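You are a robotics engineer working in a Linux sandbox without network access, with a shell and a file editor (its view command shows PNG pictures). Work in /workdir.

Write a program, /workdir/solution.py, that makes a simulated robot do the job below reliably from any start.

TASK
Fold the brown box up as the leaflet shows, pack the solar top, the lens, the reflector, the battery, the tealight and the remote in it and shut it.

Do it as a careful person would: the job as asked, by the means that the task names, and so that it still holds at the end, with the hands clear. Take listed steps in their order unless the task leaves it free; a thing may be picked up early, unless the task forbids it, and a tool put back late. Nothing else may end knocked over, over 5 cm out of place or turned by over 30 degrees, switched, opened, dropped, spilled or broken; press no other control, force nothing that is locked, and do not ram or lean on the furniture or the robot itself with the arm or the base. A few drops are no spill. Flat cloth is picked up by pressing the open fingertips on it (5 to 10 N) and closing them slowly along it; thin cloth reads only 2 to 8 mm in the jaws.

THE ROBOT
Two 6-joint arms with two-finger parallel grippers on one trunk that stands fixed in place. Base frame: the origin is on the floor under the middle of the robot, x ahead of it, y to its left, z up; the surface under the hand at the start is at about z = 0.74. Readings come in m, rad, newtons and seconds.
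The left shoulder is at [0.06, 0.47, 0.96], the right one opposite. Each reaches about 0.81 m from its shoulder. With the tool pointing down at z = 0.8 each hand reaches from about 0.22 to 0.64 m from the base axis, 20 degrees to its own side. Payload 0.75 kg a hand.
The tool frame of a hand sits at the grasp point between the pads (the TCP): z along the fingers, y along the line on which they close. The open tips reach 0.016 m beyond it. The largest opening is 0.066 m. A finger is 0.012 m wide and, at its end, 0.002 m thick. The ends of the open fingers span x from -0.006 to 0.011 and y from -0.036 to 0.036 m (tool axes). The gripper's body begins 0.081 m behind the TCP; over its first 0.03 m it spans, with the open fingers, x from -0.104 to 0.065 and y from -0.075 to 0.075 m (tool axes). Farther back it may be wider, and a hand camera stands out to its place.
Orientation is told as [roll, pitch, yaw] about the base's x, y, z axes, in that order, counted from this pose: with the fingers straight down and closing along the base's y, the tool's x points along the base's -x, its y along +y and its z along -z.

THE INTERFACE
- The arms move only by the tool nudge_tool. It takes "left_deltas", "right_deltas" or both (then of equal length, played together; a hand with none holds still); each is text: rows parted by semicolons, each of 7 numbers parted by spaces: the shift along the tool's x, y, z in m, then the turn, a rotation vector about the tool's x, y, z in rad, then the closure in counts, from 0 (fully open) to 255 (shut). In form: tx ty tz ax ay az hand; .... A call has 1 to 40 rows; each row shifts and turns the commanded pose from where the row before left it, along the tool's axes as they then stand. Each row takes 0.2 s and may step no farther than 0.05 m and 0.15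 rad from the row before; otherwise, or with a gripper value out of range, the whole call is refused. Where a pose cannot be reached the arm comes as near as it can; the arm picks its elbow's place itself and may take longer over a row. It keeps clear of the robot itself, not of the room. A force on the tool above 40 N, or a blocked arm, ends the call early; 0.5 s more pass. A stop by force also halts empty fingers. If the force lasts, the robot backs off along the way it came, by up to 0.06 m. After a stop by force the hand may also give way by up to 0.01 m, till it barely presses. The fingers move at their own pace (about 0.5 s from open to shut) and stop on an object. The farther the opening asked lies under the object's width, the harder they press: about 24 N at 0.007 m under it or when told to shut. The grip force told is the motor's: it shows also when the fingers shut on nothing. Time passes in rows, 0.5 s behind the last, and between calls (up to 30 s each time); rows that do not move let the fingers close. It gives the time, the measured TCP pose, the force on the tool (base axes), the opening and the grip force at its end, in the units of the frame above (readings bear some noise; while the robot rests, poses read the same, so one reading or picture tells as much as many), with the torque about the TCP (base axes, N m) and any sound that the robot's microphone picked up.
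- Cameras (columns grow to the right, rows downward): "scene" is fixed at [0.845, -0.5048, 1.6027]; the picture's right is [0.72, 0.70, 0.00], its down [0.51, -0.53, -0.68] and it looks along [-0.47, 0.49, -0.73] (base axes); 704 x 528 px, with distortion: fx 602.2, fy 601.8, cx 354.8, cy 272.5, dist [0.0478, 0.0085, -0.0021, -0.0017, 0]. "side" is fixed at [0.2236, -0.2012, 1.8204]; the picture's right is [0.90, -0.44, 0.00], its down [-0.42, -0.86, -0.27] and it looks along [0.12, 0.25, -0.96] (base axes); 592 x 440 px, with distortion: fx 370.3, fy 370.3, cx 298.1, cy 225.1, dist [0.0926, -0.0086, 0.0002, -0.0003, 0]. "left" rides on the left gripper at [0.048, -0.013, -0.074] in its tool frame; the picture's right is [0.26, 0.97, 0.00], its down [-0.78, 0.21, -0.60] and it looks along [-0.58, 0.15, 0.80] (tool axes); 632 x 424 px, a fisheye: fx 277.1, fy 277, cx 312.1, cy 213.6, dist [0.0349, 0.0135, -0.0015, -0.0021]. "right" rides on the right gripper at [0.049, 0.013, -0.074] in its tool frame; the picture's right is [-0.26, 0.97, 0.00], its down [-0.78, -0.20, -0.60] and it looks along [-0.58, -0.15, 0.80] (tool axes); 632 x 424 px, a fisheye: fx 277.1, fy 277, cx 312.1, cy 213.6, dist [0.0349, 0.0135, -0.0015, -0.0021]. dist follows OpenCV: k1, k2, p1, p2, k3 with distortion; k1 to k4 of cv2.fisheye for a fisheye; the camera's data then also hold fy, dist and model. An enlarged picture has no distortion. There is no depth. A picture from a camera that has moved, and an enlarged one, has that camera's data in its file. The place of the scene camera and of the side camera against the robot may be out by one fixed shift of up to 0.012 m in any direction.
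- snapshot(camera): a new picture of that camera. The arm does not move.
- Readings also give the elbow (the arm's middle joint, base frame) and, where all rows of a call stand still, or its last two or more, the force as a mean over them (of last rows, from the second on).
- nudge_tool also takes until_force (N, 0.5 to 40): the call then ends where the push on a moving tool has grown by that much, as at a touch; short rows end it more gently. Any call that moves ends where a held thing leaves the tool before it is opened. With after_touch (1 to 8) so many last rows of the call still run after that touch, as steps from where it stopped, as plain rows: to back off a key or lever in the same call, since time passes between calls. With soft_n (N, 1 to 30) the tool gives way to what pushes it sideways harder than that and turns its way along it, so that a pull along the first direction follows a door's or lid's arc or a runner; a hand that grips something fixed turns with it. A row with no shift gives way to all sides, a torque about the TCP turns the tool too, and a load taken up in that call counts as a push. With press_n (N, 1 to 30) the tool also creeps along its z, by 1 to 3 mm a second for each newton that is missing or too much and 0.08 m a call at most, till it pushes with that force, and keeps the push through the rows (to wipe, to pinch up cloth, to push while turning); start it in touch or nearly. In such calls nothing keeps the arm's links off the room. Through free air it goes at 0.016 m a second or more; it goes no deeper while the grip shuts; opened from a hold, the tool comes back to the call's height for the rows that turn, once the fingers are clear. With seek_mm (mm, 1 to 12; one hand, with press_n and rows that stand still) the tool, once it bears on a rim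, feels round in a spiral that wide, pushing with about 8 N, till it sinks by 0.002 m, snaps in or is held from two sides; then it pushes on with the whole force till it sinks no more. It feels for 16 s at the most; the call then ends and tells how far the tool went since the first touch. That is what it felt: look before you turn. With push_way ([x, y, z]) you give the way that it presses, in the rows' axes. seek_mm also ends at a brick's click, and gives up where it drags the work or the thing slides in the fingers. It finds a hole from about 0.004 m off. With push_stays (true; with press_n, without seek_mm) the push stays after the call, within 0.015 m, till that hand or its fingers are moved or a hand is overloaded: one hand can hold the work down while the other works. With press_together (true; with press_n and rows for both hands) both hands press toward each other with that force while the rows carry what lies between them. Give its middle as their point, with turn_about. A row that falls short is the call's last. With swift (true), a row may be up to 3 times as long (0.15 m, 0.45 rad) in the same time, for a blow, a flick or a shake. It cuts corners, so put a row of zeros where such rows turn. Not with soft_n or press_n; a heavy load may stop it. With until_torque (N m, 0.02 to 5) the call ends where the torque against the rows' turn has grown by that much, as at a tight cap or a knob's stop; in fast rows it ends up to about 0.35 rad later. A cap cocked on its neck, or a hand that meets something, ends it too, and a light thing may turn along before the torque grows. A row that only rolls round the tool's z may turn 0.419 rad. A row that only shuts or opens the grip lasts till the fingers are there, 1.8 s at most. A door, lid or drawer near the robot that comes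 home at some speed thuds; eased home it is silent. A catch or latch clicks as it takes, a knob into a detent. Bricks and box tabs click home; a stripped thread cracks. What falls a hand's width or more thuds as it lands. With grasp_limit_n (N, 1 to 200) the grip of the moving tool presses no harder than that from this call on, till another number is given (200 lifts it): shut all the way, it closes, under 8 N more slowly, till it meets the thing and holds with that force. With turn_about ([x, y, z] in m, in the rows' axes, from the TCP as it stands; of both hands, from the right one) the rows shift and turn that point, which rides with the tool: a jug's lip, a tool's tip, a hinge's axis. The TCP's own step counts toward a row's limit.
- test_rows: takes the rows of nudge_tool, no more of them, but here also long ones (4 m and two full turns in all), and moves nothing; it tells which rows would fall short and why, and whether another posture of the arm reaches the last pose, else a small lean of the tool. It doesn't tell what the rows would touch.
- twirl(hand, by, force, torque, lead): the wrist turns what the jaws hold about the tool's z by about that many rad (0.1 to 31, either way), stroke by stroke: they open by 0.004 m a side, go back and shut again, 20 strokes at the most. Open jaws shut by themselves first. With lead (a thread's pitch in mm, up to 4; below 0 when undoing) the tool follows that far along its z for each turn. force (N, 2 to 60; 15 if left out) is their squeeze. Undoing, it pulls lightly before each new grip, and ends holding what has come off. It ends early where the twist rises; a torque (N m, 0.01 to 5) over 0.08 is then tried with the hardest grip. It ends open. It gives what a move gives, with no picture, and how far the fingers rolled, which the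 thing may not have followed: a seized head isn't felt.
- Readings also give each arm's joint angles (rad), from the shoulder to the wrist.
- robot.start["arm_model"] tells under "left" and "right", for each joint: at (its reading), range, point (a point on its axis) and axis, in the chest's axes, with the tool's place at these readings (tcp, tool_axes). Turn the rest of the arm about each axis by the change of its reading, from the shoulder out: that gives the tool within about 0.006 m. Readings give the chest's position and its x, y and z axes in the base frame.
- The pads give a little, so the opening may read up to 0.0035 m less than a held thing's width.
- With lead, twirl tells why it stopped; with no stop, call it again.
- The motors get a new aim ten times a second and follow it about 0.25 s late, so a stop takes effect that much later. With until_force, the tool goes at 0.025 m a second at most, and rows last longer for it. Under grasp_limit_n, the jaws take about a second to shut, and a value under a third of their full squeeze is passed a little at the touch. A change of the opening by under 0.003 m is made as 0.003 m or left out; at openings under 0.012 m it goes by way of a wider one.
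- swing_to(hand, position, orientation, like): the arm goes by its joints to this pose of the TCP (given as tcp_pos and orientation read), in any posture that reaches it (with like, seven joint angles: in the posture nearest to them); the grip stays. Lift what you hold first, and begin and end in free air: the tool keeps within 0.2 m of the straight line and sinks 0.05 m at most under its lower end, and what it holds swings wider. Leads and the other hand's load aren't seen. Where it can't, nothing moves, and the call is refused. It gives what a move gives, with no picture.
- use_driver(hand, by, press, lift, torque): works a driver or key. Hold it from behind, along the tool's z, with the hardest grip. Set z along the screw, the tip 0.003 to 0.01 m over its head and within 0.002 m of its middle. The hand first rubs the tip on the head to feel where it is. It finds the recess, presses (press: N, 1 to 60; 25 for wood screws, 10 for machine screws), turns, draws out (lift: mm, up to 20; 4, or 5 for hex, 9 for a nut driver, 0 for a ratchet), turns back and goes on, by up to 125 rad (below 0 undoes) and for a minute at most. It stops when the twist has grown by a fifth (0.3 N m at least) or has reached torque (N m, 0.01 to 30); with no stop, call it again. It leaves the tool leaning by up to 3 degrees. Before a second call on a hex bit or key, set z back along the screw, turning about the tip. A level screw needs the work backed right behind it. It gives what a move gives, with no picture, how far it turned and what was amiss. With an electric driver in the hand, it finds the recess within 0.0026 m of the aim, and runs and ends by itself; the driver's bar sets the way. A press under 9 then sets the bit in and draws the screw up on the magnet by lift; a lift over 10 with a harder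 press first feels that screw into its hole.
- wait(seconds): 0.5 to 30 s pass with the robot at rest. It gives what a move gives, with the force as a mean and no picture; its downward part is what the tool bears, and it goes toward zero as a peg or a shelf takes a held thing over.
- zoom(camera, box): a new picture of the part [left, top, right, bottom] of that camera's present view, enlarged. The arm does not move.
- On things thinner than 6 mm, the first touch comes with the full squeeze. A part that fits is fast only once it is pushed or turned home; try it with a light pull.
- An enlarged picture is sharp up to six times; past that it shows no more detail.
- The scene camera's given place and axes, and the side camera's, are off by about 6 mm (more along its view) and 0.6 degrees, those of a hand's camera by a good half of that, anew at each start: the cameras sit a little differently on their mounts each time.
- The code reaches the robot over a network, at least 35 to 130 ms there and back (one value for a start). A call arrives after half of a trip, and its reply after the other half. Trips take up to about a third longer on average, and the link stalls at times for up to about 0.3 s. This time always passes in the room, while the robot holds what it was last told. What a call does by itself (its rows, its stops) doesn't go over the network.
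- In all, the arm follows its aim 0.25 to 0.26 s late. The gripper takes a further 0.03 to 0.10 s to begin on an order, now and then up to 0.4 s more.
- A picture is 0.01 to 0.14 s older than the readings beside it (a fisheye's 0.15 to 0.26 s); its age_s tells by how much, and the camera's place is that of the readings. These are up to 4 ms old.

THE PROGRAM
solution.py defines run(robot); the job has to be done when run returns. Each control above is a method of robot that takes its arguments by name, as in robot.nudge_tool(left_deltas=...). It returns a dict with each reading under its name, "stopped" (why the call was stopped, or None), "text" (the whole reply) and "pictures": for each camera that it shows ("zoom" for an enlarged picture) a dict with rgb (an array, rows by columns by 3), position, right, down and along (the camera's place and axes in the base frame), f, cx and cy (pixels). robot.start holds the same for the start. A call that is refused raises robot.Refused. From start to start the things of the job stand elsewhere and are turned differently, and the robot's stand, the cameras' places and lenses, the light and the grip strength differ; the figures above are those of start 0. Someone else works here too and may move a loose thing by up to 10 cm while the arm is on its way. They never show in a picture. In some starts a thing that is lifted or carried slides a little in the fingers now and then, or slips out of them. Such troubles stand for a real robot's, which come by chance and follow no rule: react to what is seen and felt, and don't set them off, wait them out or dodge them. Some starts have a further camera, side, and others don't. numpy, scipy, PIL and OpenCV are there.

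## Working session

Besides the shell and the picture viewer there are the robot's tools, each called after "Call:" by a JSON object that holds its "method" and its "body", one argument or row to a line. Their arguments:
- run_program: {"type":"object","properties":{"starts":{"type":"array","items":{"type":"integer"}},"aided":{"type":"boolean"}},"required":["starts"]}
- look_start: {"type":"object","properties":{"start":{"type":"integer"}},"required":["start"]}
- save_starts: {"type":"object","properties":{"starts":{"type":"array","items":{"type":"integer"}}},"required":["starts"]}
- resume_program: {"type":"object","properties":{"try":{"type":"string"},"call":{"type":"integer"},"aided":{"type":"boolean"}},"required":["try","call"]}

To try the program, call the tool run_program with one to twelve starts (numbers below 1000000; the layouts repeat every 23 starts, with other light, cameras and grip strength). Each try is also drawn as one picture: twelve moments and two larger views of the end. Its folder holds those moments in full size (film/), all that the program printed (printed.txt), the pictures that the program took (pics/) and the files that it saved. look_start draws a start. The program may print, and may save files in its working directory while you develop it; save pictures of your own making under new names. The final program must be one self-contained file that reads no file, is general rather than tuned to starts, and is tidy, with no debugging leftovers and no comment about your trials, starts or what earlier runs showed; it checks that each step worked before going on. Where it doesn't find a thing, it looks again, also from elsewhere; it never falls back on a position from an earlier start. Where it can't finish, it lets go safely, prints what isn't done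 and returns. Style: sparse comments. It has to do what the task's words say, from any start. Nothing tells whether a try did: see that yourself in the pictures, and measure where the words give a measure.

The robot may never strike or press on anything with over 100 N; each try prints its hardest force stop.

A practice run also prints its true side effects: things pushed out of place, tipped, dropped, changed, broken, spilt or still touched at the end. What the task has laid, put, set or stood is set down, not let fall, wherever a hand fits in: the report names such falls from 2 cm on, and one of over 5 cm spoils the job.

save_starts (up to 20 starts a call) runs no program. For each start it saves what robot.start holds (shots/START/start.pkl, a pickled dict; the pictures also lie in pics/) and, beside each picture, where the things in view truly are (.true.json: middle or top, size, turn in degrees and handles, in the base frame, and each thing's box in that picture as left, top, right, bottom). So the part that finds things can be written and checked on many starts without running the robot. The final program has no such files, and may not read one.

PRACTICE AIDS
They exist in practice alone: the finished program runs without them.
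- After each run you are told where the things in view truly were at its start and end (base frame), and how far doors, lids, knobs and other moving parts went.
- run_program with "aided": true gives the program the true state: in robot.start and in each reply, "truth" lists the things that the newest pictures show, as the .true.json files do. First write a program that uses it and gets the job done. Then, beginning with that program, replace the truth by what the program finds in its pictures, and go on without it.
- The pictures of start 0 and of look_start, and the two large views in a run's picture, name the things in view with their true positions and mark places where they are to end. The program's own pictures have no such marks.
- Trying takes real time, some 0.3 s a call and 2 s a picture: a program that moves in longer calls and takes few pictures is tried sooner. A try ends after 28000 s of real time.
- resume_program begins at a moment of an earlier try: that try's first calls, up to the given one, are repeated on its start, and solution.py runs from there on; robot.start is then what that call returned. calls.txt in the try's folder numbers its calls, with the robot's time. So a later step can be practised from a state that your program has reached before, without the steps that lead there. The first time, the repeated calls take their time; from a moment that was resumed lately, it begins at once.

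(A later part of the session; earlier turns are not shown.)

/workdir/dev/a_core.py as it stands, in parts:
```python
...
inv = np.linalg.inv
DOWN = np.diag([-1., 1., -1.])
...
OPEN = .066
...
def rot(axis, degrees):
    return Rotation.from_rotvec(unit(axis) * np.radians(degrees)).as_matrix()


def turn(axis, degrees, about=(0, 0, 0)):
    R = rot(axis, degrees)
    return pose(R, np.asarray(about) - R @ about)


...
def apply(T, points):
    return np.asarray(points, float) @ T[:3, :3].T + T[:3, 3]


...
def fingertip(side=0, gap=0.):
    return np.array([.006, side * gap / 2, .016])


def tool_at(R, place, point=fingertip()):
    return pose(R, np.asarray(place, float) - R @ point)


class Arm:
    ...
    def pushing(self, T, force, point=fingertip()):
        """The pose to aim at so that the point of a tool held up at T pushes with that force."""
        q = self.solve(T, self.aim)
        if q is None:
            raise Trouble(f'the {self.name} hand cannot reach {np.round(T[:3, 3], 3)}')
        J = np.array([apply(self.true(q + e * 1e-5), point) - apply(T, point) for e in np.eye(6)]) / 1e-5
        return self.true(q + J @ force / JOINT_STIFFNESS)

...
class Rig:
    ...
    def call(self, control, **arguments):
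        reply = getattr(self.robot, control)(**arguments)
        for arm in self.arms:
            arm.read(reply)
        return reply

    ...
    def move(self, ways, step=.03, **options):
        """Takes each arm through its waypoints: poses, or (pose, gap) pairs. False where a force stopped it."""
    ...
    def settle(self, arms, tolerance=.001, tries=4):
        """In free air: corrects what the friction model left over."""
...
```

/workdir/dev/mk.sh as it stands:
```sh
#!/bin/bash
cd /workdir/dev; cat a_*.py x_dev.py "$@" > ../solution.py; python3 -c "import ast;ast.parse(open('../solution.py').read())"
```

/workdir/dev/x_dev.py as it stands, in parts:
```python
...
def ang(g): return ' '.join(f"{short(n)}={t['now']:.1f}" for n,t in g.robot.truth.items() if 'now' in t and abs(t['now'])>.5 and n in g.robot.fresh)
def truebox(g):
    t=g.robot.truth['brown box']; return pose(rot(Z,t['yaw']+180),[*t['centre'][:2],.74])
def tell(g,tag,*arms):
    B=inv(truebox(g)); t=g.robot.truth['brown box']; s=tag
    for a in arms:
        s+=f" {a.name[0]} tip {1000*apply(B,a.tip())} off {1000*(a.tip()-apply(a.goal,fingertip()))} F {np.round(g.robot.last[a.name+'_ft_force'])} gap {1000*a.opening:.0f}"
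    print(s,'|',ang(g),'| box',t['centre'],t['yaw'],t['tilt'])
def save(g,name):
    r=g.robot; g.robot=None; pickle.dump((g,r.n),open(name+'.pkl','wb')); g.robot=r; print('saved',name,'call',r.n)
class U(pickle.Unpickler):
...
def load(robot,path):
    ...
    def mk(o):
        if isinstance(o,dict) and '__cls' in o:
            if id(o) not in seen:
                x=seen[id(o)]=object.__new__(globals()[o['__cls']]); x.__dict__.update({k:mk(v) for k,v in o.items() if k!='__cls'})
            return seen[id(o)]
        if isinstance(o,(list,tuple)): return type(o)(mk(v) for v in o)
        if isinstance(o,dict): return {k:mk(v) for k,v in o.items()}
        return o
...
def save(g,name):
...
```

Call:
{"method": "resume_program", "body": {
  "try": "017_start7",
  "call": 51,
  "aided": true
}}

```text
start 7: the program ran to its end; ended at 150 s after 42 calls; force stops 0; side effects: spares box is still touched; picture: runs/018_start7/film.png
truly, at the start (base frame, m): brown box middle [0.462, -0.051, 0.741], turned -179.0 degrees; solar top middle [0.328, 0.237, 0.75], turned 12.0 degrees; brown box inside top [0.462, -0.053, 0.743], turned -179.0 degrees; lens middle [0.311, 0.319, 0.751], turned 13.0 degrees; reflector middle [0.423, 0.219, 0.752], turned 0.0 degrees; battery middle [0.46, 0.361, 0.748], turned 7.0 degrees; tealight middle [0.532, 0.234, 0.753], turned 45.0 degrees; remote middle [0.632, 0.242, 0.748], turned 14.0 degrees; brown box right front ear middle [0.332, 0.079, 0.741], turned to -0.0 degrees (shut 90.0, open 0.0); brown box right side middle [0.335, -0.054, 0.741], turned to 0.0 degrees (shut 90.0, open 0.0); brown box inner wall middle [0.458, 0.138, 0.741], turned to 0.0 degrees (shut 90.0, open 0.0); brown box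 wall top middle [0.459, 0.11, 0.741], turned to -0.0 degrees (shut 90.0, open 0.0); brown box front wall middle [0.459, 0.081, 0.741], turned to -0.0 degrees (shut 90.0, open 0.0); brown box right back ear middle [0.337, -0.185, 0.741], turned to 0.0 degrees (shut 90.0, open 0.0); brown box left front ear middle [0.586, 0.084, 0.741], turned to -0.0 degrees (shut 90.0, open 0.0); brown box back wall middle [0.464, -0.184, 0.741], turned to -0.0 degrees (shut 90.0, open 0.0)
truly, at the end (base frame, m): brown box middle [0.462, -0.051, 0.741], turned -179.0 degrees; solar top middle [0.328, 0.237, 0.75], turned 12.0 degrees; brown box inside top [0.462, -0.053, 0.743], turned -179.0 degrees; lens middle [0.311, 0.319, 0.751], turned 13.0 degrees; reflector middle [0.423, 0.219, 0.752], turned 0.0 degrees; battery middle [0.46, 0.361, 0.748], turned 7.0 degrees; tealight middle [0.532, 0.234, 0.753], turned 45.0 degrees; remote middle [0.632, 0.242, 0.748], turned 14.0 degrees; brown box front wall middle [0.46, 0.081, 0.741], turned to 0.0 degrees (shut 90.0, open 0.0); brown box right side middle [0.335, -0.054, 0.742], turned to 0.1 degrees (shut 90.0, open 0.0); brown box wall top middle [0.459, 0.11, 0.742], turned to -0.0 degrees (shut 90.0, open 0.0); brown box right back ear middle [0.338, -0.186, 0.742], turned to 0.0 degrees (shut 90.0, open 0.0); brown box inner wall middle [0.459, 0.138, 0.742], turned to -0.0 degrees (shut 90.0, open 0.0); brown box right front ear middle [0.333, 0.079, 0.742], turned to 0.0 degrees (shut 90.0, open 0.0); brown box left front ear middle [0.587, 0.084, 0.742], turned to 0.0 degrees (shut 90.0, open 0.0); brown box left side middle [0.589, -0.049, 0.741], turned to 0.0 degrees (shut 90.0, open 0.0)
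truly, parts that move: brown box right front ear turns from 90 (shut) to 0 (open) degrees: -0 at the start, -0 to -0 on the way, 0 at the end; brown box right side turns from 90 (shut) to 0 (open) degrees: 0 at the start, 0 to 3.6 on the way, 0.1 at the end; brown box inner wall turns from 90 (shut) to 0 (open) degrees: 0 at the start, 0 to 0 on the way, -0 at the end; brown box wall top turns from 90 (shut) to 0 (open) degrees: -0 at the start, -0 to -0 on the way, -0 at the end; brown box front wall turns from 90 (shut) to 0 (open) degrees: -0 at the start, -0 to -0 on the way, 0 at the end; brown box right back ear turns from 90 (shut) to 0 (open) degrees: 0 at the start, 0 to 0 on the way, 0 at the end; brown box left front ear turns from 90 (shut) to 0 (open) degrees: -0 at the start, -0 to -0 on the way, 0 at the end; brown box back wall turns from 90 (shut) to 0 (open) degrees: -0 at the start, -0 to -0 on the way, 0 at the end
hold l tip [-3.4 61.2  2.9] off [ 15.1 -17.6  42.4] F [ 0.  0. 30.] gap 29 |  | box [0.462, -0.051, 0.741] -179.0 0
above tip [-158.6  -50.9    6. ] [-0.6, 0.0, 4.3]  [0.462, -0.051, 0.741]
down tip [-159.7  -52.6   -1.4] [-3.9, -4.1, 8.2]  [0.462, -0.051, 0.741]
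in tip [-151.4  -50.3   -0.7] [-13.2, -13.3, 6.6]  [0.462, -0.051, 0.741]
arc 6 tip [-151.4  -50.7    2.3] [-4.2, 4.2, -11.8] Nside=3.6 [0.462, -0.051, 0.741]
arc 15 tip [-138.   -51.1   16.6] [-0.8, 0.4, -8.3] Nside=0.8 [0.462, -0.051, 0.741]
arc 30 tip [-135.1  -52.9   24.8] [0.4, 1.0, -8.1] Nside=0.8 [0.462, -0.051, 0.741]
released tip [-175.2  -50.1   24.1] [6.3, 11.7, -5.6] Nside=0.8 [0.462, -0.051, 0.741]
later tip [-175.5  -50.6   24.1] [5.2, 9.2, -5.5] Nside=0.8 [0.462, -0.051, 0.741]
above tip [-157.5  -49.7    6.2] [4.8, 8.5, -6.1] Nside=0.8 [0.462, -0.051, 0.741]
down tip [-158.1  -52.2   -1. ] [-0.6, -1.7, 7.5] Nside=0.8 [0.462, -0.051, 0.741]
in tip [-138.9  -49.2    4.6] [-3.0, -4.8, 3.2]  [0.462, -0.051, 0.741]
arc 6 tip [-137.7  -47.6   13.5] [1.9, 2.4, -8.4]  [0.462, -0.051, 0.741]
arc 15 tip [-137.4  -49.4   17.7] [-0.2, 0.2, -7.7]  [0.462, -0.051, 0.741]
arc 45 tip [-130.2  -54.5   34.1] [-0.2, -0.3, -7.7]  [0.462, -0.051, 0.741]
released tip [-174.2  -46.9   36.6] [5.3, 10.5, -7.1]  [0.462, -0.051, 0.741]
later tip [-174.2  -47.3   37.1] [4.9, 9.0, -6.6]  [0.462, -0.051, 0.741]
above tip [-158.7  -49.9    5.5] [1.1, 2.9, 2.3]  [0.462, -0.051, 0.741]
down tip [-159.7  -52.2   -0.6] [-1.3, 1.6, 9.5]  [0.462, -0.051, 0.741]
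in tip [-151.4  -46.2    0.3] [-9.3, -5.7, 4.0]  [0.462, -0.051, 0.741]
arc 6 tip [-137.8  -50.5   11.7] [1.8, 3.4, -7.8]  [0.462, -0.051, 0.741]
arc 15 tip [-137.9  -51.4   16.7] [-0.4, 0.1, -8.0]  [0.462, -0.051, 0.741]
arc 60 tip [-125.1  -55.6   37.1] [-4.9, -7.0, 2.4]  [0.462, -0.051, 0.741]
released tip [-176.5  -48.7   43.5] [5.5, 11.6, -5.8]  [0.462, -0.051, 0.741]
later tip [-176.5  -49.2   44.5] [4.5, 10.4, -4.9]  [0.462, -0.051, 0.741]
saved up call 93
```

```bash
cd /workdir/dev; sed -i 's/JOINT_STIFFNESS = .*/JOINT_STIFFNESS = np.array([200., 265., 230., 60., 60., 20.])/' a_core.py
cat > x3.py <<'E'
def run(robot):
    g=load(robot,'017_start7/cal'); L,R=g.left,g.right; g.call('wait',seconds=.5)
    B=truebox(g)
    RL=rot(X,-40)@rot(Z,-90)@DOWN
    g.move({L:[(B@tool_at(RL,[0,.06,.05]),.03)]}); g.move({L:[B@tool_at(RL,[0,.06,.008])]},step=.01); g.settle([L])
    g.move({L:[L.pushing(B@tool_at(RL,[0,.06,.003]),-18*Z)]},step=.004); tell(g,'hold',L)
    for al,Fn in ((0,5),(0,10),(-8,7),(8,7)):
        B=truebox(g)
        R0=rot(Y,-al)@rot(Z,90)@DOWN; side=1 if R0[0,1]<0 else -1; P=fingertip(side,OPEN)
        if al<=0: R0=rot(Y,-al)@rot(Z,90)@DOWN; P=np.array([.003,-side*.0355,.016]); sd=-side
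        else: sd=side
        def at(p,F=(0,0,0)): return R.pushing(B@tool_at(R0,p,P),B[:3,:3]@F,P)
        def t(tag): print(tag,1000*apply(inv(B)@R.now,P),np.round(g.robot.last['right_ft_force']),ang(g))
        if al<=0: R0=rot(Y,-al-26)@rot(Z,90)@DOWN if 0 else R0
        print('case',al,Fn)
        if al<=0:
            R0=rot(Y,-al)@rot(Z,90)@DOWN; P=fingertip(side,OPEN)
            R0=rot(Y,-max(al+4,4))@rot(Z,90)@DOWN if al==0 else rot(Y,-35)@rot(Z,90)@DOWN
        g.move({R:[at([-.16,-.05,.04])]}); g.move({R:[at([-.156,-.05,.006])]},step=.01); g.settle([R])
        g.move({R:[at([-.156,-.05,0.0],[0,0,-3])]},step=.003); t('down'); z0=apply(inv(B)@R.now,P)[2]
        g.move({R:[at([-.1515,-.05,z0],[Fn,0,-3])]},step=.003); t('in')
        for a in np.arange(0,40,2.5):
            M=turn(Y,a,[-.1015,0,.0015]); g.move({R:[at(apply(M,[-.1515,-.05,z0]),M[:3,:3]@[Fn,0,0])]},step=.006); t(f'a {a}')
            if a>6 and g.robot.truth['brown box right side']['now']<1.5: break
        g.move({R:[at([-.175,-.05,.02])]},step=.006); t('released')
        if g.robot.truth['brown box right side']['now']>5: break
    save(g,'up')
E
./mk.sh x3.py
```

```text
(no output)
```

Call:
{"method": "resume_program", "body": {
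  "try": "017_start7",
  "call": 51,
  "aided": true
}}

```text
start 7: the program ran to its end; ended at 149 s after 56 calls; force stops 0; side effects: spares box is still touched; picture: runs/019_start7/film.png
truly, at the start (base frame, m): brown box middle [0.462, -0.051, 0.741], turned -179.0 degrees; solar top middle [0.328, 0.237, 0.75], turned 12.0 degrees; brown box inside top [0.462, -0.053, 0.743], turned -179.0 degrees; lens middle [0.311, 0.319, 0.751], turned 13.0 degrees; reflector middle [0.423, 0.219, 0.752], turned 0.0 degrees; battery middle [0.46, 0.361, 0.748], turned 7.0 degrees; tealight middle [0.532, 0.234, 0.753], turned 45.0 degrees; remote middle [0.632, 0.242, 0.748], turned 14.0 degrees; brown box right front ear middle [0.332, 0.079, 0.741], turned to -0.0 degrees (shut 90.0, open 0.0); brown box right side middle [0.335, -0.054, 0.741], turned to 0.0 degrees (shut 90.0, open 0.0); brown box inner wall middle [0.458, 0.138, 0.741], turned to 0.0 degrees (shut 90.0, open 0.0); brown box wall top middle [0.459, 0.11, 0.741], turned to -0.0 degrees (shut 90.0, open 0.0); brown box front wall middle [0.459, 0.081, 0.741], turned to -0.0 degrees (shut 90.0, open 0.0); brown box right back ear middle [0.337, -0.185, 0.741], turned to 0.0 degrees (shut 90.0, open 0.0); brown box left front ear middle [0.586, 0.084, 0.741], turned to -0.0 degrees (shut 90.0, open 0.0); brown box back wall middle [0.464, -0.184, 0.741], turned to -0.0 degrees (shut 90.0, open 0.0)
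truly, at the end (base frame, m): brown box middle [0.463, -0.051, 0.741], turned -179.0 degrees; solar top middle [0.328, 0.237, 0.75], turned 12.0 degrees; brown box inside top [0.463, -0.053, 0.743], turned -179.0 degrees; lens middle [0.311, 0.319, 0.751], turned 13.0 degrees; reflector middle [0.423, 0.219, 0.752], turned 0.0 degrees; battery middle [0.46, 0.361, 0.748], turned 7.0 degrees; tealight middle [0.532, 0.234, 0.753], turned 45.0 degrees; remote middle [0.632, 0.242, 0.748], turned 14.0 degrees; brown box right side middle [0.336, -0.054, 0.742], turned to 1.3 degrees (shut 90.0, open 0.0); brown box front wall middle [0.46, 0.081, 0.742], turned to 0.0 degrees (shut 90.0, open 0.0); brown box wall top middle [0.46, 0.11, 0.742], turned to -0.0 degrees (shut 90.0, open 0.0); brown box right back ear middle [0.339, -0.185, 0.742], turned to 0.0 degrees (shut 90.0, open 0.0); brown box inner wall middle [0.459, 0.139, 0.742], turned to -0.0 degrees (shut 90.0, open 0.0); brown box right front ear middle [0.333, 0.079, 0.742], turned to 0.0 degrees (shut 90.0, open 0.0); brown box left front ear middle [0.587, 0.084, 0.742], turned to 0.0 degrees (shut 90.0, open 0.0); brown box left side middle [0.59, -0.048, 0.741], turned to 0.0 degrees (shut 90.0, open 0.0)
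truly, parts that move: brown box right front ear turns from 90 (shut) to 0 (open) degrees: -0 at the start, -0 to -0 on the way, 0 at the end; brown box right side turns from 90 (shut) to 0 (open) degrees: 0 at the start, 0 to 8.5 on the way, 1.3 at the end; brown box inner wall turns from 90 (shut) to 0 (open) degrees: 0 at the start, 0 to 0 on the way, -0 at the end; brown box wall top turns from 90 (shut) to 0 (open) degrees: -0 at the start, -0 to -0 on the way, -0 at the end; brown box front wall turns from 90 (shut) to 0 (open) degrees: -0 at the start, -0 to -0 on the way, 0 at the end; brown box right back ear turns from 90 (shut) to 0 (open) degrees: 0 at the start, 0 to 0 on the way, 0 at the end; brown box left front ear turns from 90 (shut) to 0 (open) degrees: -0 at the start, -0 to -0 on the way, 0 at the end; brown box back wall turns from 90 (shut) to 0 (open) degrees: -0 at the start, -0 to -0 on the way, 0 at the end
hold l tip [-2.9 61.4  2.8] off [ 11.2 -13.1  32.9] F [-3.  4. 26.] gap 29 |  | box [0.462, -0.051, 0.741] -179.0 0
case 0 5
down [-156.8  -50.8   -0.4] [2. 2. 5.] 
in [-151.4  -48.5    0.3] [-12. -12.   5.] 
a 0.0 [-151.4  -48.9    0.1] [-5. -3. -8.] 
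a 2.5 [-151.4  -48.4    1. ] [ 1.  6. -8.] Nside=1.1
a 5.0 [-144.4  -50.9    5.5] [ 0.  0. -6.] Nside=1.3
a 7.5 [-143.6  -50.6    7.5] [ 1.  2. -7.] Nside=1.3
released [-176.5  -50.4   20.5] [ 7.  8. -8.] Nside=1.3
case 0 10
down [-157.2  -51.3   -1.2] [1. 3. 7.] Nside=1.3
in [-151.8  -50.9   -2.1] [-15. -14.   9.] 
a 0.0 [-150.7  -50.2   -1.3] [-11.  -9.  -6.] Nside=1.2
a 2.5 [-150.   -49.2    0. ] [-2.  2. -7.] Nside=1.5
a 5.0 [-150.5  -49.9   -0.4] [  1.   8. -10.] Nside=1.7
a 7.5 [-150.8  -49.9    1.3] [ -4.   1. -10.] Nside=3.3
a 10.0 [-150.4  -49.7    3.1] [ -4.   2. -10.] Nside=5.3
a 12.5 [-150.6  -50.     4.1] [ -3.   1. -11.] Nside=6.8
a 15.0 [-150.6  -49.7    6.2] [ -6.   0. -12.] Nside=8.5
a 17.5 [-135.8  -52.4   14.4] [ 2.  1. -8.] 
released [-176.9  -51.6   19.1] [ 7. 11. -7.] 
case -8 7
down [-155.8  -53.8   -0.7] [-1. -0.  7.] 
in [-151.2  -51.3   -0.8] [-8. -6.  4.] 
a 0.0 [-151.4  -50.     0.4] [-5. -2. -8.] 
a 2.5 [-140.9  -54.2    4.9] [ 3.  7. -8.] 
a 5.0 [-142.3  -56.     6. ] [ 4.  8. -8.] 
a 7.5 [-142.5  -56.     7.6] [ 3.  9. -8.] 
released [-175.2  -51.3   19.5] [ 4.  9. -8.] 
case 8 7
down [-156.6  -51.9   -1.6] [1. 2. 8.] 
in [-151.4  -49.5   -2. ] [-11. -11.   9.] 
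a 0.0 [-150.8  -48.9   -1.1] [-6. -3. -3.] Nside=0.8
a 2.5 [-150.8  -48.5   -0.2] [-0.  3. -6.] Nside=0.8
a 5.0 [-151.2  -48.6   -0.2] [-1.  2. -9.] Nside=1.0
a 7.5 [-152.1  -49.1    2. ] [-3. -0. -9.] Nside=2.0
a 10.0 [-143.1  -52.6    5.6] [-0.  1. -7.] Nside=1.3
released [-176.7  -49.7   17.5] [ 7. 10. -7.] Nside=1.3
saved up call 107
```

```bash
cd /workdir/dev
cat > x4.py <<'E'
def run(robot):
    g=load(robot,'017_start7/cal'); L,R=g.left,g.right; g.call('wait',seconds=.5)
    B=truebox(g)
    RR=rot(X,40)@rot(Z,90)@DOWN
    g.move({R:[(B@tool_at(RR,[-.08,-.07,.05]),.03)]}); g.move({R:[B@tool_at(RR,[-.08,-.07,.008])]},step=.01); g.settle([R])
    g.move({R:[R.pushing(B@tool_at(RR,[-.08,-.07,.003]),-15*Z)]},step=.004); tell(g,'hold',R)
    name='brown box right front ear'
    for top,Fn in ((25,8),(40,8),(60,8)):
        B=truebox(g)
        R0=rot(X,-6)@DOWN; P=fingertip(1,OPEN)
        def at(p,F=(0,0,0)): return L.pushing(B@tool_at(R0,p,P),B[:3,:3]@F,P)
        def t(tag): print(tag,1000*apply(inv(B)@L.now,P),np.round(g.robot.last['left_ft_force']),ang(g))
        a0=g.robot.truth[name]['now']; x=-.124
        if a0<3:
            g.move({L:[at([x,.17,.04])]}); g.move({L:[at([x,.166,.006])]},step=.01); g.settle([L])
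            g.move({L:[at([x,.166,0.0],[0,0,-3])]},step=.003); t('down'); z0=apply(inv(B)@L.now,P)[2]
            g.move({L:[at([x,.161,z0],[0,-Fn,-3])]},step=.003); t('in')
            for a in np.arange(0,top+.1,5):
                M=turn(X,a,[0,.103,.0015]); g.move({L:[at(apply(M,[x,.161,z0]),M[:3,:3]@[0,-Fn,0])]},step=.003); t(f'a {a}')
                if a>6 and g.robot.truth[name]['now']<1.5: break
            p=apply(M,[x,.161,z0])
            g.move({L:[at(p),at([x,.175,p[2]])]},step=.004); t('released')
            g.call('wait',seconds=5); t('later')
    save(g,'up')
E
./mk.sh x4.py
```

```text
(no output)
```

Call:
{"method": "resume_program", "body": {
  "try": "017_start7",
  "call": 51,
  "aided": true
}}

```text
start 7: the program ran to its end; ended at 137 s after 36 calls; force stops 0; side effects: spares box is still touched; picture: runs/020_start7/film.png
truly, at the start (base frame, m): brown box middle [0.462, -0.051, 0.741], turned -179.0 degrees; solar top middle [0.328, 0.237, 0.75], turned 12.0 degrees; brown box inside top [0.462, -0.053, 0.743], turned -179.0 degrees; lens middle [0.311, 0.319, 0.751], turned 13.0 degrees; reflector middle [0.423, 0.219, 0.752], turned 0.0 degrees; battery middle [0.46, 0.361, 0.748], turned 7.0 degrees; tealight middle [0.532, 0.234, 0.753], turned 45.0 degrees; remote middle [0.632, 0.242, 0.748], turned 14.0 degrees; brown box right front ear middle [0.332, 0.079, 0.741], turned to -0.0 degrees (shut 90.0, open 0.0); brown box right side middle [0.335, -0.054, 0.741], turned to 0.0 degrees (shut 90.0, open 0.0); brown box inner wall middle [0.458, 0.138, 0.741], turned to 0.0 degrees (shut 90.0, open 0.0); brown box wall top middle [0.459, 0.11, 0.741], turned to -0.0 degrees (shut 90.0, open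 0.0); brown box front wall middle [0.459, 0.081, 0.741], turned to -0.0 degrees (shut 90.0, open 0.0); brown box right back ear middle [0.337, -0.185, 0.741], turned to 0.0 degrees (shut 90.0, open 0.0); brown box left front ear middle [0.586, 0.084, 0.741], turned to -0.0 degrees (shut 90.0, open 0.0); brown box back wall middle [0.464, -0.184, 0.741], turned to -0.0 degrees (shut 90.0, open 0.0)
truly, at the end (base frame, m): brown box middle [0.464, -0.053, 0.741], turned -180.0 degrees; solar top middle [0.328, 0.237, 0.75], turned 12.0 degrees; brown box inside top [0.464, -0.055, 0.743], turned -180.0 degrees; lens middle [0.311, 0.319, 0.751], turned 13.0 degrees; reflector middle [0.423, 0.219, 0.752], turned 0.0 degrees; battery middle [0.46, 0.361, 0.748], turned 7.0 degrees; tealight middle [0.532, 0.234, 0.753], turned 45.0 degrees; remote middle [0.632, 0.242, 0.748], turned 14.0 degrees; brown box right front ear middle [0.336, 0.077, 0.751], turned to 18.1 degrees (shut 90.0, open 0.0); brown box right back ear middle [0.338, -0.186, 0.742], turned to 0.2 degrees (shut 90.0, open 0.0); brown box right side middle [0.337, -0.054, 0.741], turned to 0.1 degrees (shut 90.0, open 0.0); brown box back wall middle [0.465, -0.186, 0.741], turned to 0.1 degrees (shut 90.0, open 0.0); brown box front wall middle [0.463, 0.079, 0.742], turned to -0.0 degrees (shut 90.0, open 0.0); brown box wall top middle [0.463, 0.108, 0.742], turned to -0.0 degrees (shut 90.0, open 0.0); brown box inner wall middle [0.463, 0.136, 0.742], turned to -0.0 degrees (shut 90.0, open 0.0); brown box right lid wing middle [0.349, -0.317, 0.742], turned to 0.0 degrees (shut 90.0, open 0.0)
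truly, parts that move: brown box right front ear turns from 90 (shut) to 0 (open) degrees: -0 at the start, -0 to 44.9 on the way, 18.1 at the end; brown box right side turns from 90 (shut) to 0 (open) degrees: 0 at the start, 0 to 0.2 on the way, 0.1 at the end; brown box inner wall turns from 90 (shut) to 0 (open) degrees: 0 at the start, 0 to 0 on the way, -0 at the end; brown box wall top turns from 90 (shut) to 0 (open) degrees: -0 at the start, -0 to -0 on the way, -0 at the end; brown box front wall turns from 90 (shut) to 0 (open) degrees: -0 at the start, -0 to -0 on the way, -0 at the end; brown box right back ear turns from 90 (shut) to 0 (open) degrees: 0 at the start, 0 to 0.2 on the way, 0.2 at the end; brown box left front ear turns from 90 (shut) to 0 (open) degrees: -0 at the start, -0 to -0 on the way, -0 at the end; brown box back wall turns from 90 (shut) to 0 (open) degrees: -0 at the start, -0 to 0.1 on the way, 0.1 at the end
hold r tip [-80.  -72.5   2.9] off [ 7.9  7.3 17.6] F [-5. -5. 27.] gap 29 |  | box [0.462, -0.051, 0.741] -179.0 0
down [-124.8  167.5   -1.1] [ 1. -1. 12.] 
in [-122.   161.2   -0.4] [-14.  25.  16.] 
a 0.0 [-121.4  161.6   -0.2] [-6. 15. -1.] 
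a 5.0 [-120.5  161.2    0.2] [ 3.  1. -6.] 
a 10.0 [-120.3  161.     3.9] [-0.  5. -8.] Nfear=3.9
a 15.0 [-120.3  160.6    9. ] [ 2.  3. -9.] Nfear=8.5
a 20.0 [-120.2  160.2   13.4] [-0.  6. -8.] Nfear=13.1
a 25.0 [-120.   158.9   16.9] [-0.  6. -7.] Nfear=16.2
released [-125.3  175.3   19.6] [  8. -12.  -6.] Nfear=1.6
later [-125.2  176.8   19.6] [ 7. -9. -5.] Nfear=1.6
down [-125.6  167.1   -0. ] [-0. -0.  3.] Nfear=1.6
in [-124.8  162.    -0.4] [-12.  23.   6.] 
a 0.0 [-124.   162.6   -0.4] [-4. 13. -5.] Nfear=0.6
a 5.0 [-123.4  161.8    2.1] [-1.  5. -9.] Nfear=2.5
a 10.0 [-123.7  162.     6.7] [-2.  8. -9.] Nfear=7.0
a 15.0 [-123.3  161.1   11.6] [-2.  8. -8.] Nfear=11.8
a 20.0 [-123.2  159.8   16.9] [-2.  8. -6.] Nfear=17.0
a 25.0 [-123.3  158.7   20.4] [-2.  9. -6.] Nfear=21.0
a 30.0 [-121.4  154.9   27.9] [-0.  5. -6.] Nfear=31.3
a 35.0 [-120.9  150.1   32.1] [ 1.  2. -6.] Nfear=38.9
a 40.0 [-122.3  145.5   36.9] [ 1.  2. -7.] Nfear=44.9
released [-124.8  175.5   36.8] [  7. -11.  -6.] Nfear=18.1
later [-124.9  175.7   36.8] [ 6. -8. -5.] Nfear=18.1
saved up call 87
```

```bash
cd /workdir/dev; cat > x5.py <<'E'
def run(robot):
    g=load(robot,'020_start7/up'); L,R=g.left,g.right; g.call('wait',seconds=.5)
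    name='brown box right front ear'; B=truebox(g); x=-.124
    def way(a,back=0):
        M=turn(X,a,[0,.103,.0015]); R0=rot(X,-np.clip(65-a,-10,45))@DOWN
        if a<83: return B@tool_at(R0,apply(M,[x,.161,0])+[0,back,0],fingertip(1,OPEN)-[0,0,.008])
        return B@tool_at(R0,apply(M,[x,.153,-back]),fingertip(1,OPEN))
    now=lambda: g.robot.truth[name]['now']
    g.move({L:[way(15,.015)]},step=.01); a0=15
    for top,hold in ((60,0),(60,0),(60,10),(90,0),(90,20),(105,0),(120,0),(140,0),(160,0)):
        g.move({L:[way(a) for a in np.arange(a0,top+.1,5)]},step=.006); a1=now(); F=np.round(g.robot.last['left_ft_force'])
        if hold: g.call('wait',seconds=hold)
        a0=top-45
        g.move({L:[way(a) for a in np.arange(top,a0-.1,-5)]},step=.006); a2=now()
        g.call('wait',seconds=3); print(top,hold,'reached',a1,F,'back',a2,now(),ang(g))
    g.call('wait',seconds=30); print(now())
    save(g,'up')
E
./mk.sh x5.py
```

```text
(no output)
```

Call:
{"method": "resume_program", "body": {
  "try": "020_start7",
  "call": 87,
  "aided": true
}}

```text
start 7: the program crashed; ended at 264 s after 28 calls; force stops 0; side effects: spares box is still touched; spares box right front ear is still touched; picture: runs/021_start7/film.png
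truly, at the start (base frame, m): brown box middle [0.462, -0.051, 0.741], turned -179.0 degrees; solar top middle [0.328, 0.237, 0.75], turned 12.0 degrees; brown box inside top [0.462, -0.053, 0.743], turned -179.0 degrees; lens middle [0.311, 0.319, 0.751], turned 13.0 degrees; reflector middle [0.423, 0.219, 0.752], turned 0.0 degrees; battery middle [0.46, 0.361, 0.748], turned 7.0 degrees; tealight middle [0.532, 0.234, 0.753], turned 45.0 degrees; remote middle [0.632, 0.242, 0.748], turned 14.0 degrees; brown box right front ear middle [0.332, 0.079, 0.741], turned to -0.0 degrees (shut 90.0, open 0.0); brown box right side middle [0.335, -0.054, 0.741], turned to 0.0 degrees (shut 90.0, open 0.0); brown box inner wall middle [0.458, 0.138, 0.741], turned to 0.0 degrees (shut 90.0, open 0.0); brown box wall top middle [0.459, 0.11, 0.741], turned to -0.0 degrees (shut 90.0, open 0.0); brown box front wall middle [0.459, 0.081, 0.741], turned to -0.0 degrees (shut 90.0, open 0.0); brown box right back ear middle [0.337, -0.185, 0.741], turned to 0.0 degrees (shut 90.0, open 0.0); brown box left front ear middle [0.586, 0.084, 0.741], turned to -0.0 degrees (shut 90.0, open 0.0); brown box back wall middle [0.464, -0.184, 0.741], turned to -0.0 degrees (shut 90.0, open 0.0)
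truly, at the end (base frame, m): brown box middle [0.465, -0.053, 0.741], turned -180.0 degrees; solar top middle [0.328, 0.237, 0.75], turned 12.0 degrees; brown box inside top [0.465, -0.054, 0.743], turned -180.0 degrees; lens middle [0.311, 0.319, 0.751], turned 13.0 degrees; reflector middle [0.423, 0.219, 0.752], turned 0.0 degrees; battery middle [0.46, 0.361, 0.748], turned 7.0 degrees; tealight middle [0.532, 0.234, 0.753], turned 45.0 degrees; remote middle [0.632, 0.242, 0.748], turned 14.0 degrees; brown box right front ear middle [0.337, 0.048, 0.771], turned to 93.6 degrees (shut 90.0, open 0.0); brown box right back ear middle [0.338, -0.185, 0.742], turned to 0.3 degrees (shut 90.0, open 0.0); brown box right side middle [0.338, -0.054, 0.741], turned to 0.1 degrees (shut 90.0, open 0.0); brown box back wall middle [0.465, -0.185, 0.741], turned to 0.1 degrees (shut 90.0, open 0.0); brown box front wall middle [0.464, 0.08, 0.742], turned to -0.0 degrees (shut 90.0, open 0.0); brown box wall top middle [0.464, 0.108, 0.742], turned to -0.0 degrees (shut 90.0, open 0.0); brown box inner wall middle [0.464, 0.137, 0.742], turned to -0.0 degrees (shut 90.0, open 0.0); brown box right lid wing middle [0.349, -0.316, 0.742], turned to 0.0 degrees (shut 90.0, open 0.0)
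truly, parts that move: brown box right front ear turns from 90 (shut) to 0 (open) degrees: -0 at the start, -0 to 134.6 on the way, 93.6 at the end; brown box right side turns from 90 (shut) to 0 (open) degrees: 0 at the start, 0 to 0.3 on the way, 0.1 at the end; brown box inner wall turns from 90 (shut) to 0 (open) degrees: 0 at the start, 0 to 0 on the way, -0 at the end; brown box wall top turns from 90 (shut) to 0 (open) degrees: -0 at the start, -0 to -0 on the way, -0 at the end; brown box front wall turns from 90 (shut) to 0 (open) degrees: -0 at the start, -0 to -0 on the way, -0 at the end; brown box right back ear turns from 90 (shut) to 0 (open) degrees: 0 at the start, 0 to 0.3 on the way, 0.3 at the end; brown box left front ear turns from 90 (shut) to 0 (open) degrees: -0 at the start, -0 to -0 on the way, -0 at the end; brown box back wall turns from 90 (shut) to 0 (open) degrees: -0 at the start, -0 to 0.1 on the way, 0.1 at the end
60 0 reached 59.5 [-8. 11.  2.] back 27.5 27.5 Nfear=27.5
60 0 reached 59.8 [-7. 12.  2.] back 29.3 29.3 Nfear=29.3
60 10 reached 59.1 [-7. 11.  1.] back 33.0 33.0 Nfear=33.0
90 0 reached 88.9 [-8. 16.  2.] back 43.7 43.8 Nfear=43.8
90 20 reached 89.0 [-8. 16.  2.] back 52.2 52.2 Nfear=52.2
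105 0 reached 102.0 [-9. 17.  2.] back 59.2 59.2 Nfear=59.2
120 0 reached 116.1 [-9. 18.  1.] back 74.0 73.8 Nfear=73.8
140 0 reached 134.6 [-10.  20.   2.] back 93.8 93.6 Nfear=93.6
Traceback (most recent call last):
  File "solution.py", line 416, in run
    g.move({L:[way(a) for a in np.arange(a0,top+.1,5)]},step=.006); a1=now(); F=np.round(g.robot.last['left_ft_force'])
    ~~~~~~^^^^^^^^^^^^^^^^^^^^^^^^^^^^^^^^^^^^^^^^^^^^^^^^^^^^^^^^
  File "solution.py", line 189, in move
    raise Trouble(f'the {arm.name} hand cannot reach {np.round(T[:3, 3], 3)}')
<run_path>.Trouble: the left hand cannot reach [ 0.3 -0.   0.8]
```

```bash
cd /workdir/dev; cat > x5.py <<'E'
def run(robot):
    g=load(robot,'020_start7/up'); L,R=g.left,g.right; g.call('wait',seconds=.5)
    name='brown box right front ear'; B=truebox(g); x=-.124
    def way(a,back=0):
        M=turn(X,a,[0,.103,.0015]); R0=rot(X,-np.clip(65-a,0,45))@DOWN
        if a<83: return B@tool_at(R0,apply(M,[x,.161,0])+[0,back,0],fingertip(1,OPEN)-[0,0,.008])
        return B@tool_at(R0,apply(M,[x,.153,-back]),fingertip(1,OPEN))
    now=lambda: g.robot.truth[name]['now']
    g.move({L:[way(15,.015)]},step=.01); a0=15
    for top,hold in ((90,0),(120,0),(120,0),(120,5),(120,30),(140,0),(155,0),(155,10),(155,30),(170,0)):
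        g.move({L:[way(a) for a in np.arange(a0,top+.1,5)]},step=.006); a1=now(); F=np.round(g.robot.last['left_ft_force'])
        if hold: g.call('wait',seconds=hold)
        a0=max(25,top-95)
        g.move({L:[way(a) for a in np.arange(top,a0-.1,-5)]},step=.006); a2=now()
        g.call('wait',seconds=3); print(top,hold,'reached',a1,F,'back',a2,now(),ang(g))
    for i in range(3): g.call('wait',seconds=30); print(now())
    save(g,'up')
E
./mk.sh x5.py
```

```text
(no output)
```

Call:
{"method": "resume_program", "body": {
  "try": "020_start7",
  "call": 87,
  "aided": true
}}

```text
start 7: the program ran to its end; ended at 458 s after 39 calls; force stops 0; side effects: spares box is still touched; picture: runs/022_start7/film.png
truly, at the start (base frame, m): brown box middle [0.462, -0.051, 0.741], turned -179.0 degrees; solar top middle [0.328, 0.237, 0.75], turned 12.0 degrees; brown box inside top [0.462, -0.053, 0.743], turned -179.0 degrees; lens middle [0.311, 0.319, 0.751], turned 13.0 degrees; reflector middle [0.423, 0.219, 0.752], turned 0.0 degrees; battery middle [0.46, 0.361, 0.748], turned 7.0 degrees; tealight middle [0.532, 0.234, 0.753], turned 45.0 degrees; remote middle [0.632, 0.242, 0.748], turned 14.0 degrees; brown box right front ear middle [0.332, 0.079, 0.741], turned to -0.0 degrees (shut 90.0, open 0.0); brown box right side middle [0.335, -0.054, 0.741], turned to 0.0 degrees (shut 90.0, open 0.0); brown box inner wall middle [0.458, 0.138, 0.741], turned to 0.0 degrees (shut 90.0, open 0.0); brown box wall top middle [0.459, 0.11, 0.741], turned to -0.0 degrees (shut 90.0, open 0.0); brown box front wall middle [0.459, 0.081, 0.741], turned to -0.0 degrees (shut 90.0, open 0.0); brown box right back ear middle [0.337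, -0.185, 0.741], turned to 0.0 degrees (shut 90.0, open 0.0); brown box left front ear middle [0.586, 0.084, 0.741], turned to -0.0 degrees (shut 90.0, open 0.0); brown box back wall middle [0.464, -0.184, 0.741], turned to -0.0 degrees (shut 90.0, open 0.0)
truly, at the end (base frame, m): brown box middle [0.465, -0.052, 0.741], turned -180.0 degrees; solar top middle [0.328, 0.237, 0.75], turned 12.0 degrees; brown box inside top [0.465, -0.054, 0.743], turned -180.0 degrees; lens middle [0.311, 0.319, 0.751], turned 13.0 degrees; reflector middle [0.423, 0.219, 0.752], turned 0.0 degrees; battery middle [0.46, 0.361, 0.748], turned 7.0 degrees; tealight middle [0.532, 0.234, 0.753], turned 45.0 degrees; remote middle [0.632, 0.242, 0.748], turned 14.0 degrees; brown box right front ear middle [0.337, 0.049, 0.771], turned to 93.1 degrees (shut 90.0, open 0.0); brown box right back ear middle [0.339, -0.185, 0.742], turned to 0.4 degrees (shut 90.0, open 0.0); brown box right side middle [0.338, -0.053, 0.742], turned to 0.2 degrees (shut 90.0, open 0.0); brown box back wall middle [0.466, -0.185, 0.741], turned to 0.1 degrees (shut 90.0, open 0.0); brown box front wall middle [0.464, 0.08, 0.742], turned to -0.0 degrees (shut 90.0, open 0.0); brown box wall top middle [0.464, 0.109, 0.742], turned to -0.0 degrees (shut 90.0, open 0.0); brown box inner wall middle [0.464, 0.137, 0.742], turned to -0.0 degrees (shut 90.0, open 0.0); brown box right lid wing middle [0.349, -0.316, 0.742], turned to 0.0 degrees (shut 90.0, open 0.0)
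truly, parts that move: brown box right front ear turns from 90 (shut) to 0 (open) degrees: -0 at the start, -0 to 162.6 on the way, 93.1 at the end; brown box right side turns from 90 (shut) to 0 (open) degrees: 0 at the start, 0 to 0.4 on the way, 0.2 at the end; brown box inner wall turns from 90 (shut) to 0 (open) degrees: 0 at the start, 0 to 0 on the way, -0 at the end; brown box wall top turns from 90 (shut) to 0 (open) degrees: -0 at the start, -0 to -0 on the way, -0 at the end; brown box front wall turns from 90 (shut) to 0 (open) degrees: -0 at the start, -0 to -0 on the way, -0 at the end; brown box right back ear turns from 90 (shut) to 0 (open) degrees: 0 at the start, 0 to 0.4 on the way, 0.4 at the end; brown box left front ear turns from 90 (shut) to 0 (open) degrees: -0 at the start, -0 to -0 on the way, -0 at the end; brown box back wall turns from 90 (shut) to 0 (open) degrees: -0 at the start, -0 to 0.1 on the way, 0.1 at the end
90 0 reached 88.3 [-8. 14.  2.] back 42.9 42.9 Nfear=42.9
120 0 reached 115.8 [-8. 15.  2.] back 58.5 58.5 Nfear=58.5
120 0 reached 115.7 [-8. 16.  2.] back 61.6 61.6 Nfear=61.6
120 5 reached 115.7 [-8. 15.  2.] back 67.6 67.6 Nfear=67.6
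120 30 reached 115.2 [-8. 15.  3.] back 68.8 68.8 Nfear=68.8
140 0 reached 134.6 [-9. 16.  2.] back 73.8 73.8 Nfear=73.8
155 0 reached 148.7 [-8. 16.  3.] back 80.6 80.6 Nfear=80.6
155 10 reached 148.9 [-9. 17.  2.] back 88.7 88.7 Nfear=88.7
155 30 reached 148.3 [-9. 16.  3.] back 89.8 89.8 Nfear=89.8
170 0 reached 162.6 [-8. 16.  4.] back 93.2 93.2 Nfear=93.2
93.2
93.2
93.1
saved up call 126
```

```bash
cd /workdir/dev
cat > x6.py <<'E'
def run(robot):
    g=load(robot,'017_start7/cal'); L,R=g.left,g.right; g.call('wait',seconds=.5)
    B=truebox(g); name='brown box right side'; now=lambda: g.robot.truth[name]['now']
    RL=rot(X,-40)@rot(Z,-90)@DOWN
    g.move({L:[(B@tool_at(RL,[0,.06,.05]),.03)]}); g.move({L:[B@tool_at(RL,[0,.06,.008])]},step=.01); g.settle([L])
    g.move({L:[L.pushing(B@tool_at(RL,[0,.06,.003]),-20*Z)]},step=.004); tell(g,'hold',L)
    for al,Fn in ((10,15),(18,15),(6,19),(25,15)):
      for stage in (1,2):
        B=truebox(g)
        R0=rot(Y,-al)@rot(Z,90)@DOWN; side=1 if R0[0,1]<0 else -1; P=fingertip(side,OPEN)
        def at(p,F=(0,0,0)): return R.pushing(B@tool_at(R0,p,P),B[:3,:3]@F,P)
        def t(tag): print(tag,1000*apply(inv(B)@R.now,P),np.round(g.robot.last['right_ft_force']),ang(g))
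        print('case',al,Fn,stage)
        if stage==1: g.move({R:[at([-.16,-.05,.02])]})
        g.move({R:[at([-.156,-.05,.005])]},step=.006)
        g.move({R:[at([-.156,-.05,0.0],[0,0,-4])]},step=.003); z0=apply(inv(B)@R.now,P)[2]
        g.move({R:[at([-.1515,-.05,z0],[Fn,0,-4])]},step=.003); t('in')
        def arc(a,F=Fn): M=turn(Y,a,[-.1015,0,.0015]); return at(apply(M,[-.1515,-.05,z0]),M[:3,:3]@[F,0,0])
        if stage==1:
            g.move({R:[arc(0),arc(11)]},step=.003); t('a 11'); g.move({R:[arc(8,0),at([-.158,-.05,.006])]},step=.004); t('released'); continue
        for a in np.arange(10,51,10):
            g.move({R:[arc(a-10),arc(a-5),arc(a)]},step=.003); t(f'a {a}')
            if now()<3: break
        g.move({R:[arc(a,0),at([-.175,-.05,.03])]},step=.006); t('released')
      if now()>5: break
    save(g,'up')
E
./mk.sh x6.py
```

```text
(no output)
```

Call:
{"method": "resume_program", "body": {
  "try": "017_start7",
  "call": 51,
  "aided": true
}}

```text
start 7: the program ran to its end; ended at 183 s after 63 calls; force stops 0; side effects: spares box is still touched; picture: runs/023_start7/film.png
truly, at the start (base frame, m): brown box middle [0.462, -0.051, 0.741], turned -179.0 degrees; solar top middle [0.328, 0.237, 0.75], turned 12.0 degrees; brown box inside top [0.462, -0.053, 0.743], turned -179.0 degrees; lens middle [0.311, 0.319, 0.751], turned 13.0 degrees; reflector middle [0.423, 0.219, 0.752], turned 0.0 degrees; battery middle [0.46, 0.361, 0.748], turned 7.0 degrees; tealight middle [0.532, 0.234, 0.753], turned 45.0 degrees; remote middle [0.632, 0.242, 0.748], turned 14.0 degrees; brown box right front ear middle [0.332, 0.079, 0.741], turned to -0.0 degrees (shut 90.0, open 0.0); brown box right side middle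 [0.335, -0.054, 0.741], turned to 0.0 degrees (shut 90.0, open 0.0); brown box inner wall middle [0.458, 0.138, 0.741], turned to 0.0 degrees (shut 90.0, open 0.0); brown box wall top middle [0.459, 0.11, 0.741], turned to -0.0 degrees (shut 90.0, open 0.0); brown box front wall middle [0.459, 0.081, 0.741], turned to -0.0 degrees (shut 90.0, open 0.0); brown box right back ear middle [0.337, -0.185, 0.741], turned to 0.0 degrees (shut 90.0, open 0.0); brown box left front ear middle [0.586, 0.084, 0.741], turned to -0.0 degrees (shut 90.0, open 0.0); brown box back wall middle [0.464, -0.184, 0.741], turned to -0.0 degrees (shut 90.0, open 0.0)
truly, at the end (base frame, m): brown box middle [0.487, -0.036, 0.741], turned -174.0 degrees; solar top middle [0.328, 0.237, 0.75], turned 12.0 degrees; brown box inside top [0.488, -0.038, 0.743], turned -174.0 degrees; lens middle [0.311, 0.319, 0.751], turned 13.0 degrees; reflector middle [0.423, 0.219, 0.752], turned 0.0 degrees; battery middle [0.46, 0.361, 0.748], turned 7.0 degrees; tealight middle [0.532, 0.234, 0.753], turned 45.0 degrees; remote middle [0.632, 0.242, 0.748], turned 14.0 degrees; brown box front wall middle [0.475, 0.096, 0.742], turned to 0.1 degrees (shut 90.0, open 0.0); brown box right side middle [0.361, -0.048, 0.746], turned to 10.6 degrees (shut 90.0, open 0.0); brown box wall top middle [0.472, 0.124, 0.742], turned to -0.0 degrees (shut 90.0, open 0.0); brown box right back ear middle [0.374, -0.179, 0.746], turned to 0.1 degrees (shut 90.0, open 0.0); brown box inner wall middle [0.469, 0.153, 0.742], turned to -0.0 degrees (shut 90.0, open 0.0); brown box right front ear middle [0.349, 0.084, 0.746], turned to 0.1 degrees (shut 90.0, open 0.0); brown box left front ear middle [0.601,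 0.108, 0.742], turned to 0.2 degrees (shut 90.0, open 0.0); brown box left side middle [0.614, -0.024, 0.742], turned to 0.2 degrees (shut 90.0, open 0.0)
truly, parts that move: brown box right front ear turns from 90 (shut) to 0 (open) degrees: -0 at the start, -0 to 0.1 on the way, 0.1 at the end; brown box right side turns from 90 (shut) to 0 (open) degrees: 0 at the start, 0 to 31.4 on the way, 10.6 at the end; brown box inner wall turns from 90 (shut) to 0 (open) degrees: 0 at the start, 0 to 0 on the way, -0 at the end; brown box wall top turns from 90 (shut) to 0 (open) degrees: -0 at the start, -0 to -0 on the way, -0 at the end; brown box front wall turns from 90 (shut) to 0 (open) degrees: -0 at the start, -0 to 0.2 on the way, 0.1 at the end; brown box right back ear turns from 90 (shut) to 0 (open) degrees: 0 at the start, 0 to 0.1 on the way, 0.1 at the end; brown box left front ear turns from 90 (shut) to 0 (open) degrees: -0 at the start, -0 to 0.2 on the way, 0.2 at the end; brown box back wall turns from 90 (shut) to 0 (open) degrees: -0 at the start, -0 to -0 on the way, 0 at the end
hold l tip [-2.6 61.2  2.5] off [ 13.1 -15.   36.2] F [-4.  4. 27.] gap 29 |  | box [0.462, -0.051, 0.741] -179.0 0
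case 10 15 1
in [-150.9  -49.3   -1.2] [-17. -15.   8.] 
a 11 [-146.8  -47.6    4.8] [  2.  12. -11.] Nside=6.2
released [-156.   -49.8    4.3] [ 8. 12. -6.] Nside=0.6
case 10 15 2
in [-151.2  -49.9   -1.3] [-19. -17.  12.] Nside=0.6
a 10 [-145.9  -48.6    2.9] [ -3.   3. -10.] Nside=5.3
a 20 [-131.1  -55.    14.2] [ 0.  1. -7.] Nside=0.8
released [-175.7  -50.7   27.6] [ 7.  9. -7.] Nside=0.8
case 18 15 1
in [-150.9  -50.5   -0.8] [-19. -18.  10.] Nside=0.6
a 11 [-150.5  -50.1    3.6] [  0.  10. -12.] Nside=5.7
released [-157.9  -50.9    4.3] [ 7. 11. -6.] Nside=1.1
case 18 15 2
in [-150.5  -49.6   -0.4] [-20. -19.  11.] Nside=1.2
a 10 [-149.7  -48.9    3.4] [ -1.   8. -12.] Nside=5.8
a 20 [-149.1  -48.8    8.8] [ -5.   1. -14.] Nside=12.2
a 30 [-148.4  -49.6   12.8] [ -4.   3. -15.] Nside=17.1
a 40 [-131.2  -55.6   25.5] [ 0.  1. -8.] Nside=1.2
released [-175.6  -50.1   28.8] [ 6. 10. -6.] Nside=1.2
case 6 19 1
in [-148.5  -49.2   -1.5] [-22. -18.  10.] Nside=0.7
a 11 [-141.9  -49.7    2.3] [  2.   9. -11.] Nside=5.4
released [-158.4  -49.4    4.1] [ 8. 11. -6.] Nside=3.2
case 6 19 2
in [-147.3  -48.5   -1. ] [-20. -13.  14.] Nside=3.0
a 10 [-145.2  -47.9    1.5] [ -1.   7. -10.] Nside=5.9
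a 20 [-144.3  -48.     6.5] [ -8.  -2. -11.] Nside=12.0
a 30 [-143.5  -47.9   12.2] [ -6.  -0. -12.] Nside=18.6
a 40 [-143.3  -49.2   14.5] [ -6.   0. -10.] Nside=20.1
a 50 [-125.7  -61.7   19.5] [-3. -4. -3.] Nside=4.5
released [-175.4  -49.7   27.3] [ 8. 10. -6.] Nside=4.5
case 25 15 1
in [-148.6  -49.     0.9] [-13. -14.   5.] Nside=7.1
a 11 [-147.4  -48.9    6.3] [ -0.   7. -12.] Nside=14.0
released [-158.4  -49.8    4.6] [ 6. 11. -8.] Nside=7.0
case 25 15 2
in [-148.5  -50.9   -0.9] [-14. -12.   7.] Nside=7.3
a 10 [-147.6  -49.7    5.1] [  0.   6. -12.] Nside=15.4
a 20 [-147.5  -51.1    9.8] [ -3.   3. -12.] Nside=18.7
a 30 [-147.2  -52.    14.1] [ -2.   2. -13.] Nside=22.6
a 40 [-146.2  -52.2   18.1] [ -2.   1. -14.] Nside=26.3
a 50 [-144.   -52.3   22.5] [ -5.   0. -12.] Nside=31.4
released [-175.6  -50.2   28.6] [ 6. 11. -6.] Nside=10.6
saved up call 114
```

```bash
cd /workdir
ls runs/013_start7/pics runs/023_start7/film runs/003_start2/pics | head -60
```

```text
runs/003_start2/pics:
000_left.json
000_left.png
000_right.json
000_right.png
000_scene.json
000_scene.png
000_side.json
000_side.png
001_zoom.json
001_zoom.png
002_zoom.json
002_zoom.png
003_zoom.json
003_zoom.png
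004_zoom.json
004_zoom.png
005_zoom.json
005_zoom.png
006_zoom.json
006_zoom.png

runs/013_start7/pics:
000_left.json
000_left.png
000_right.json
000_right.png
000_scene.json
000_scene.png
000_side.json
000_side.png
001_side.json
001_side.png
006_left.json
006_left.png
008_left.json
008_left.png
010_left.json
010_left.png
012_left.json
012_left.png
014_left.json
014_left.png
017_left.json
017_left.png
019_left.json
019_left.png
021_left.json
021_left.png
025_left.json
025_left.png
027_left.json
027_left.png
029_left.json
029_left.png
031_left.json
031_left.png
033_left.json
033_left.png
036_left.json
```

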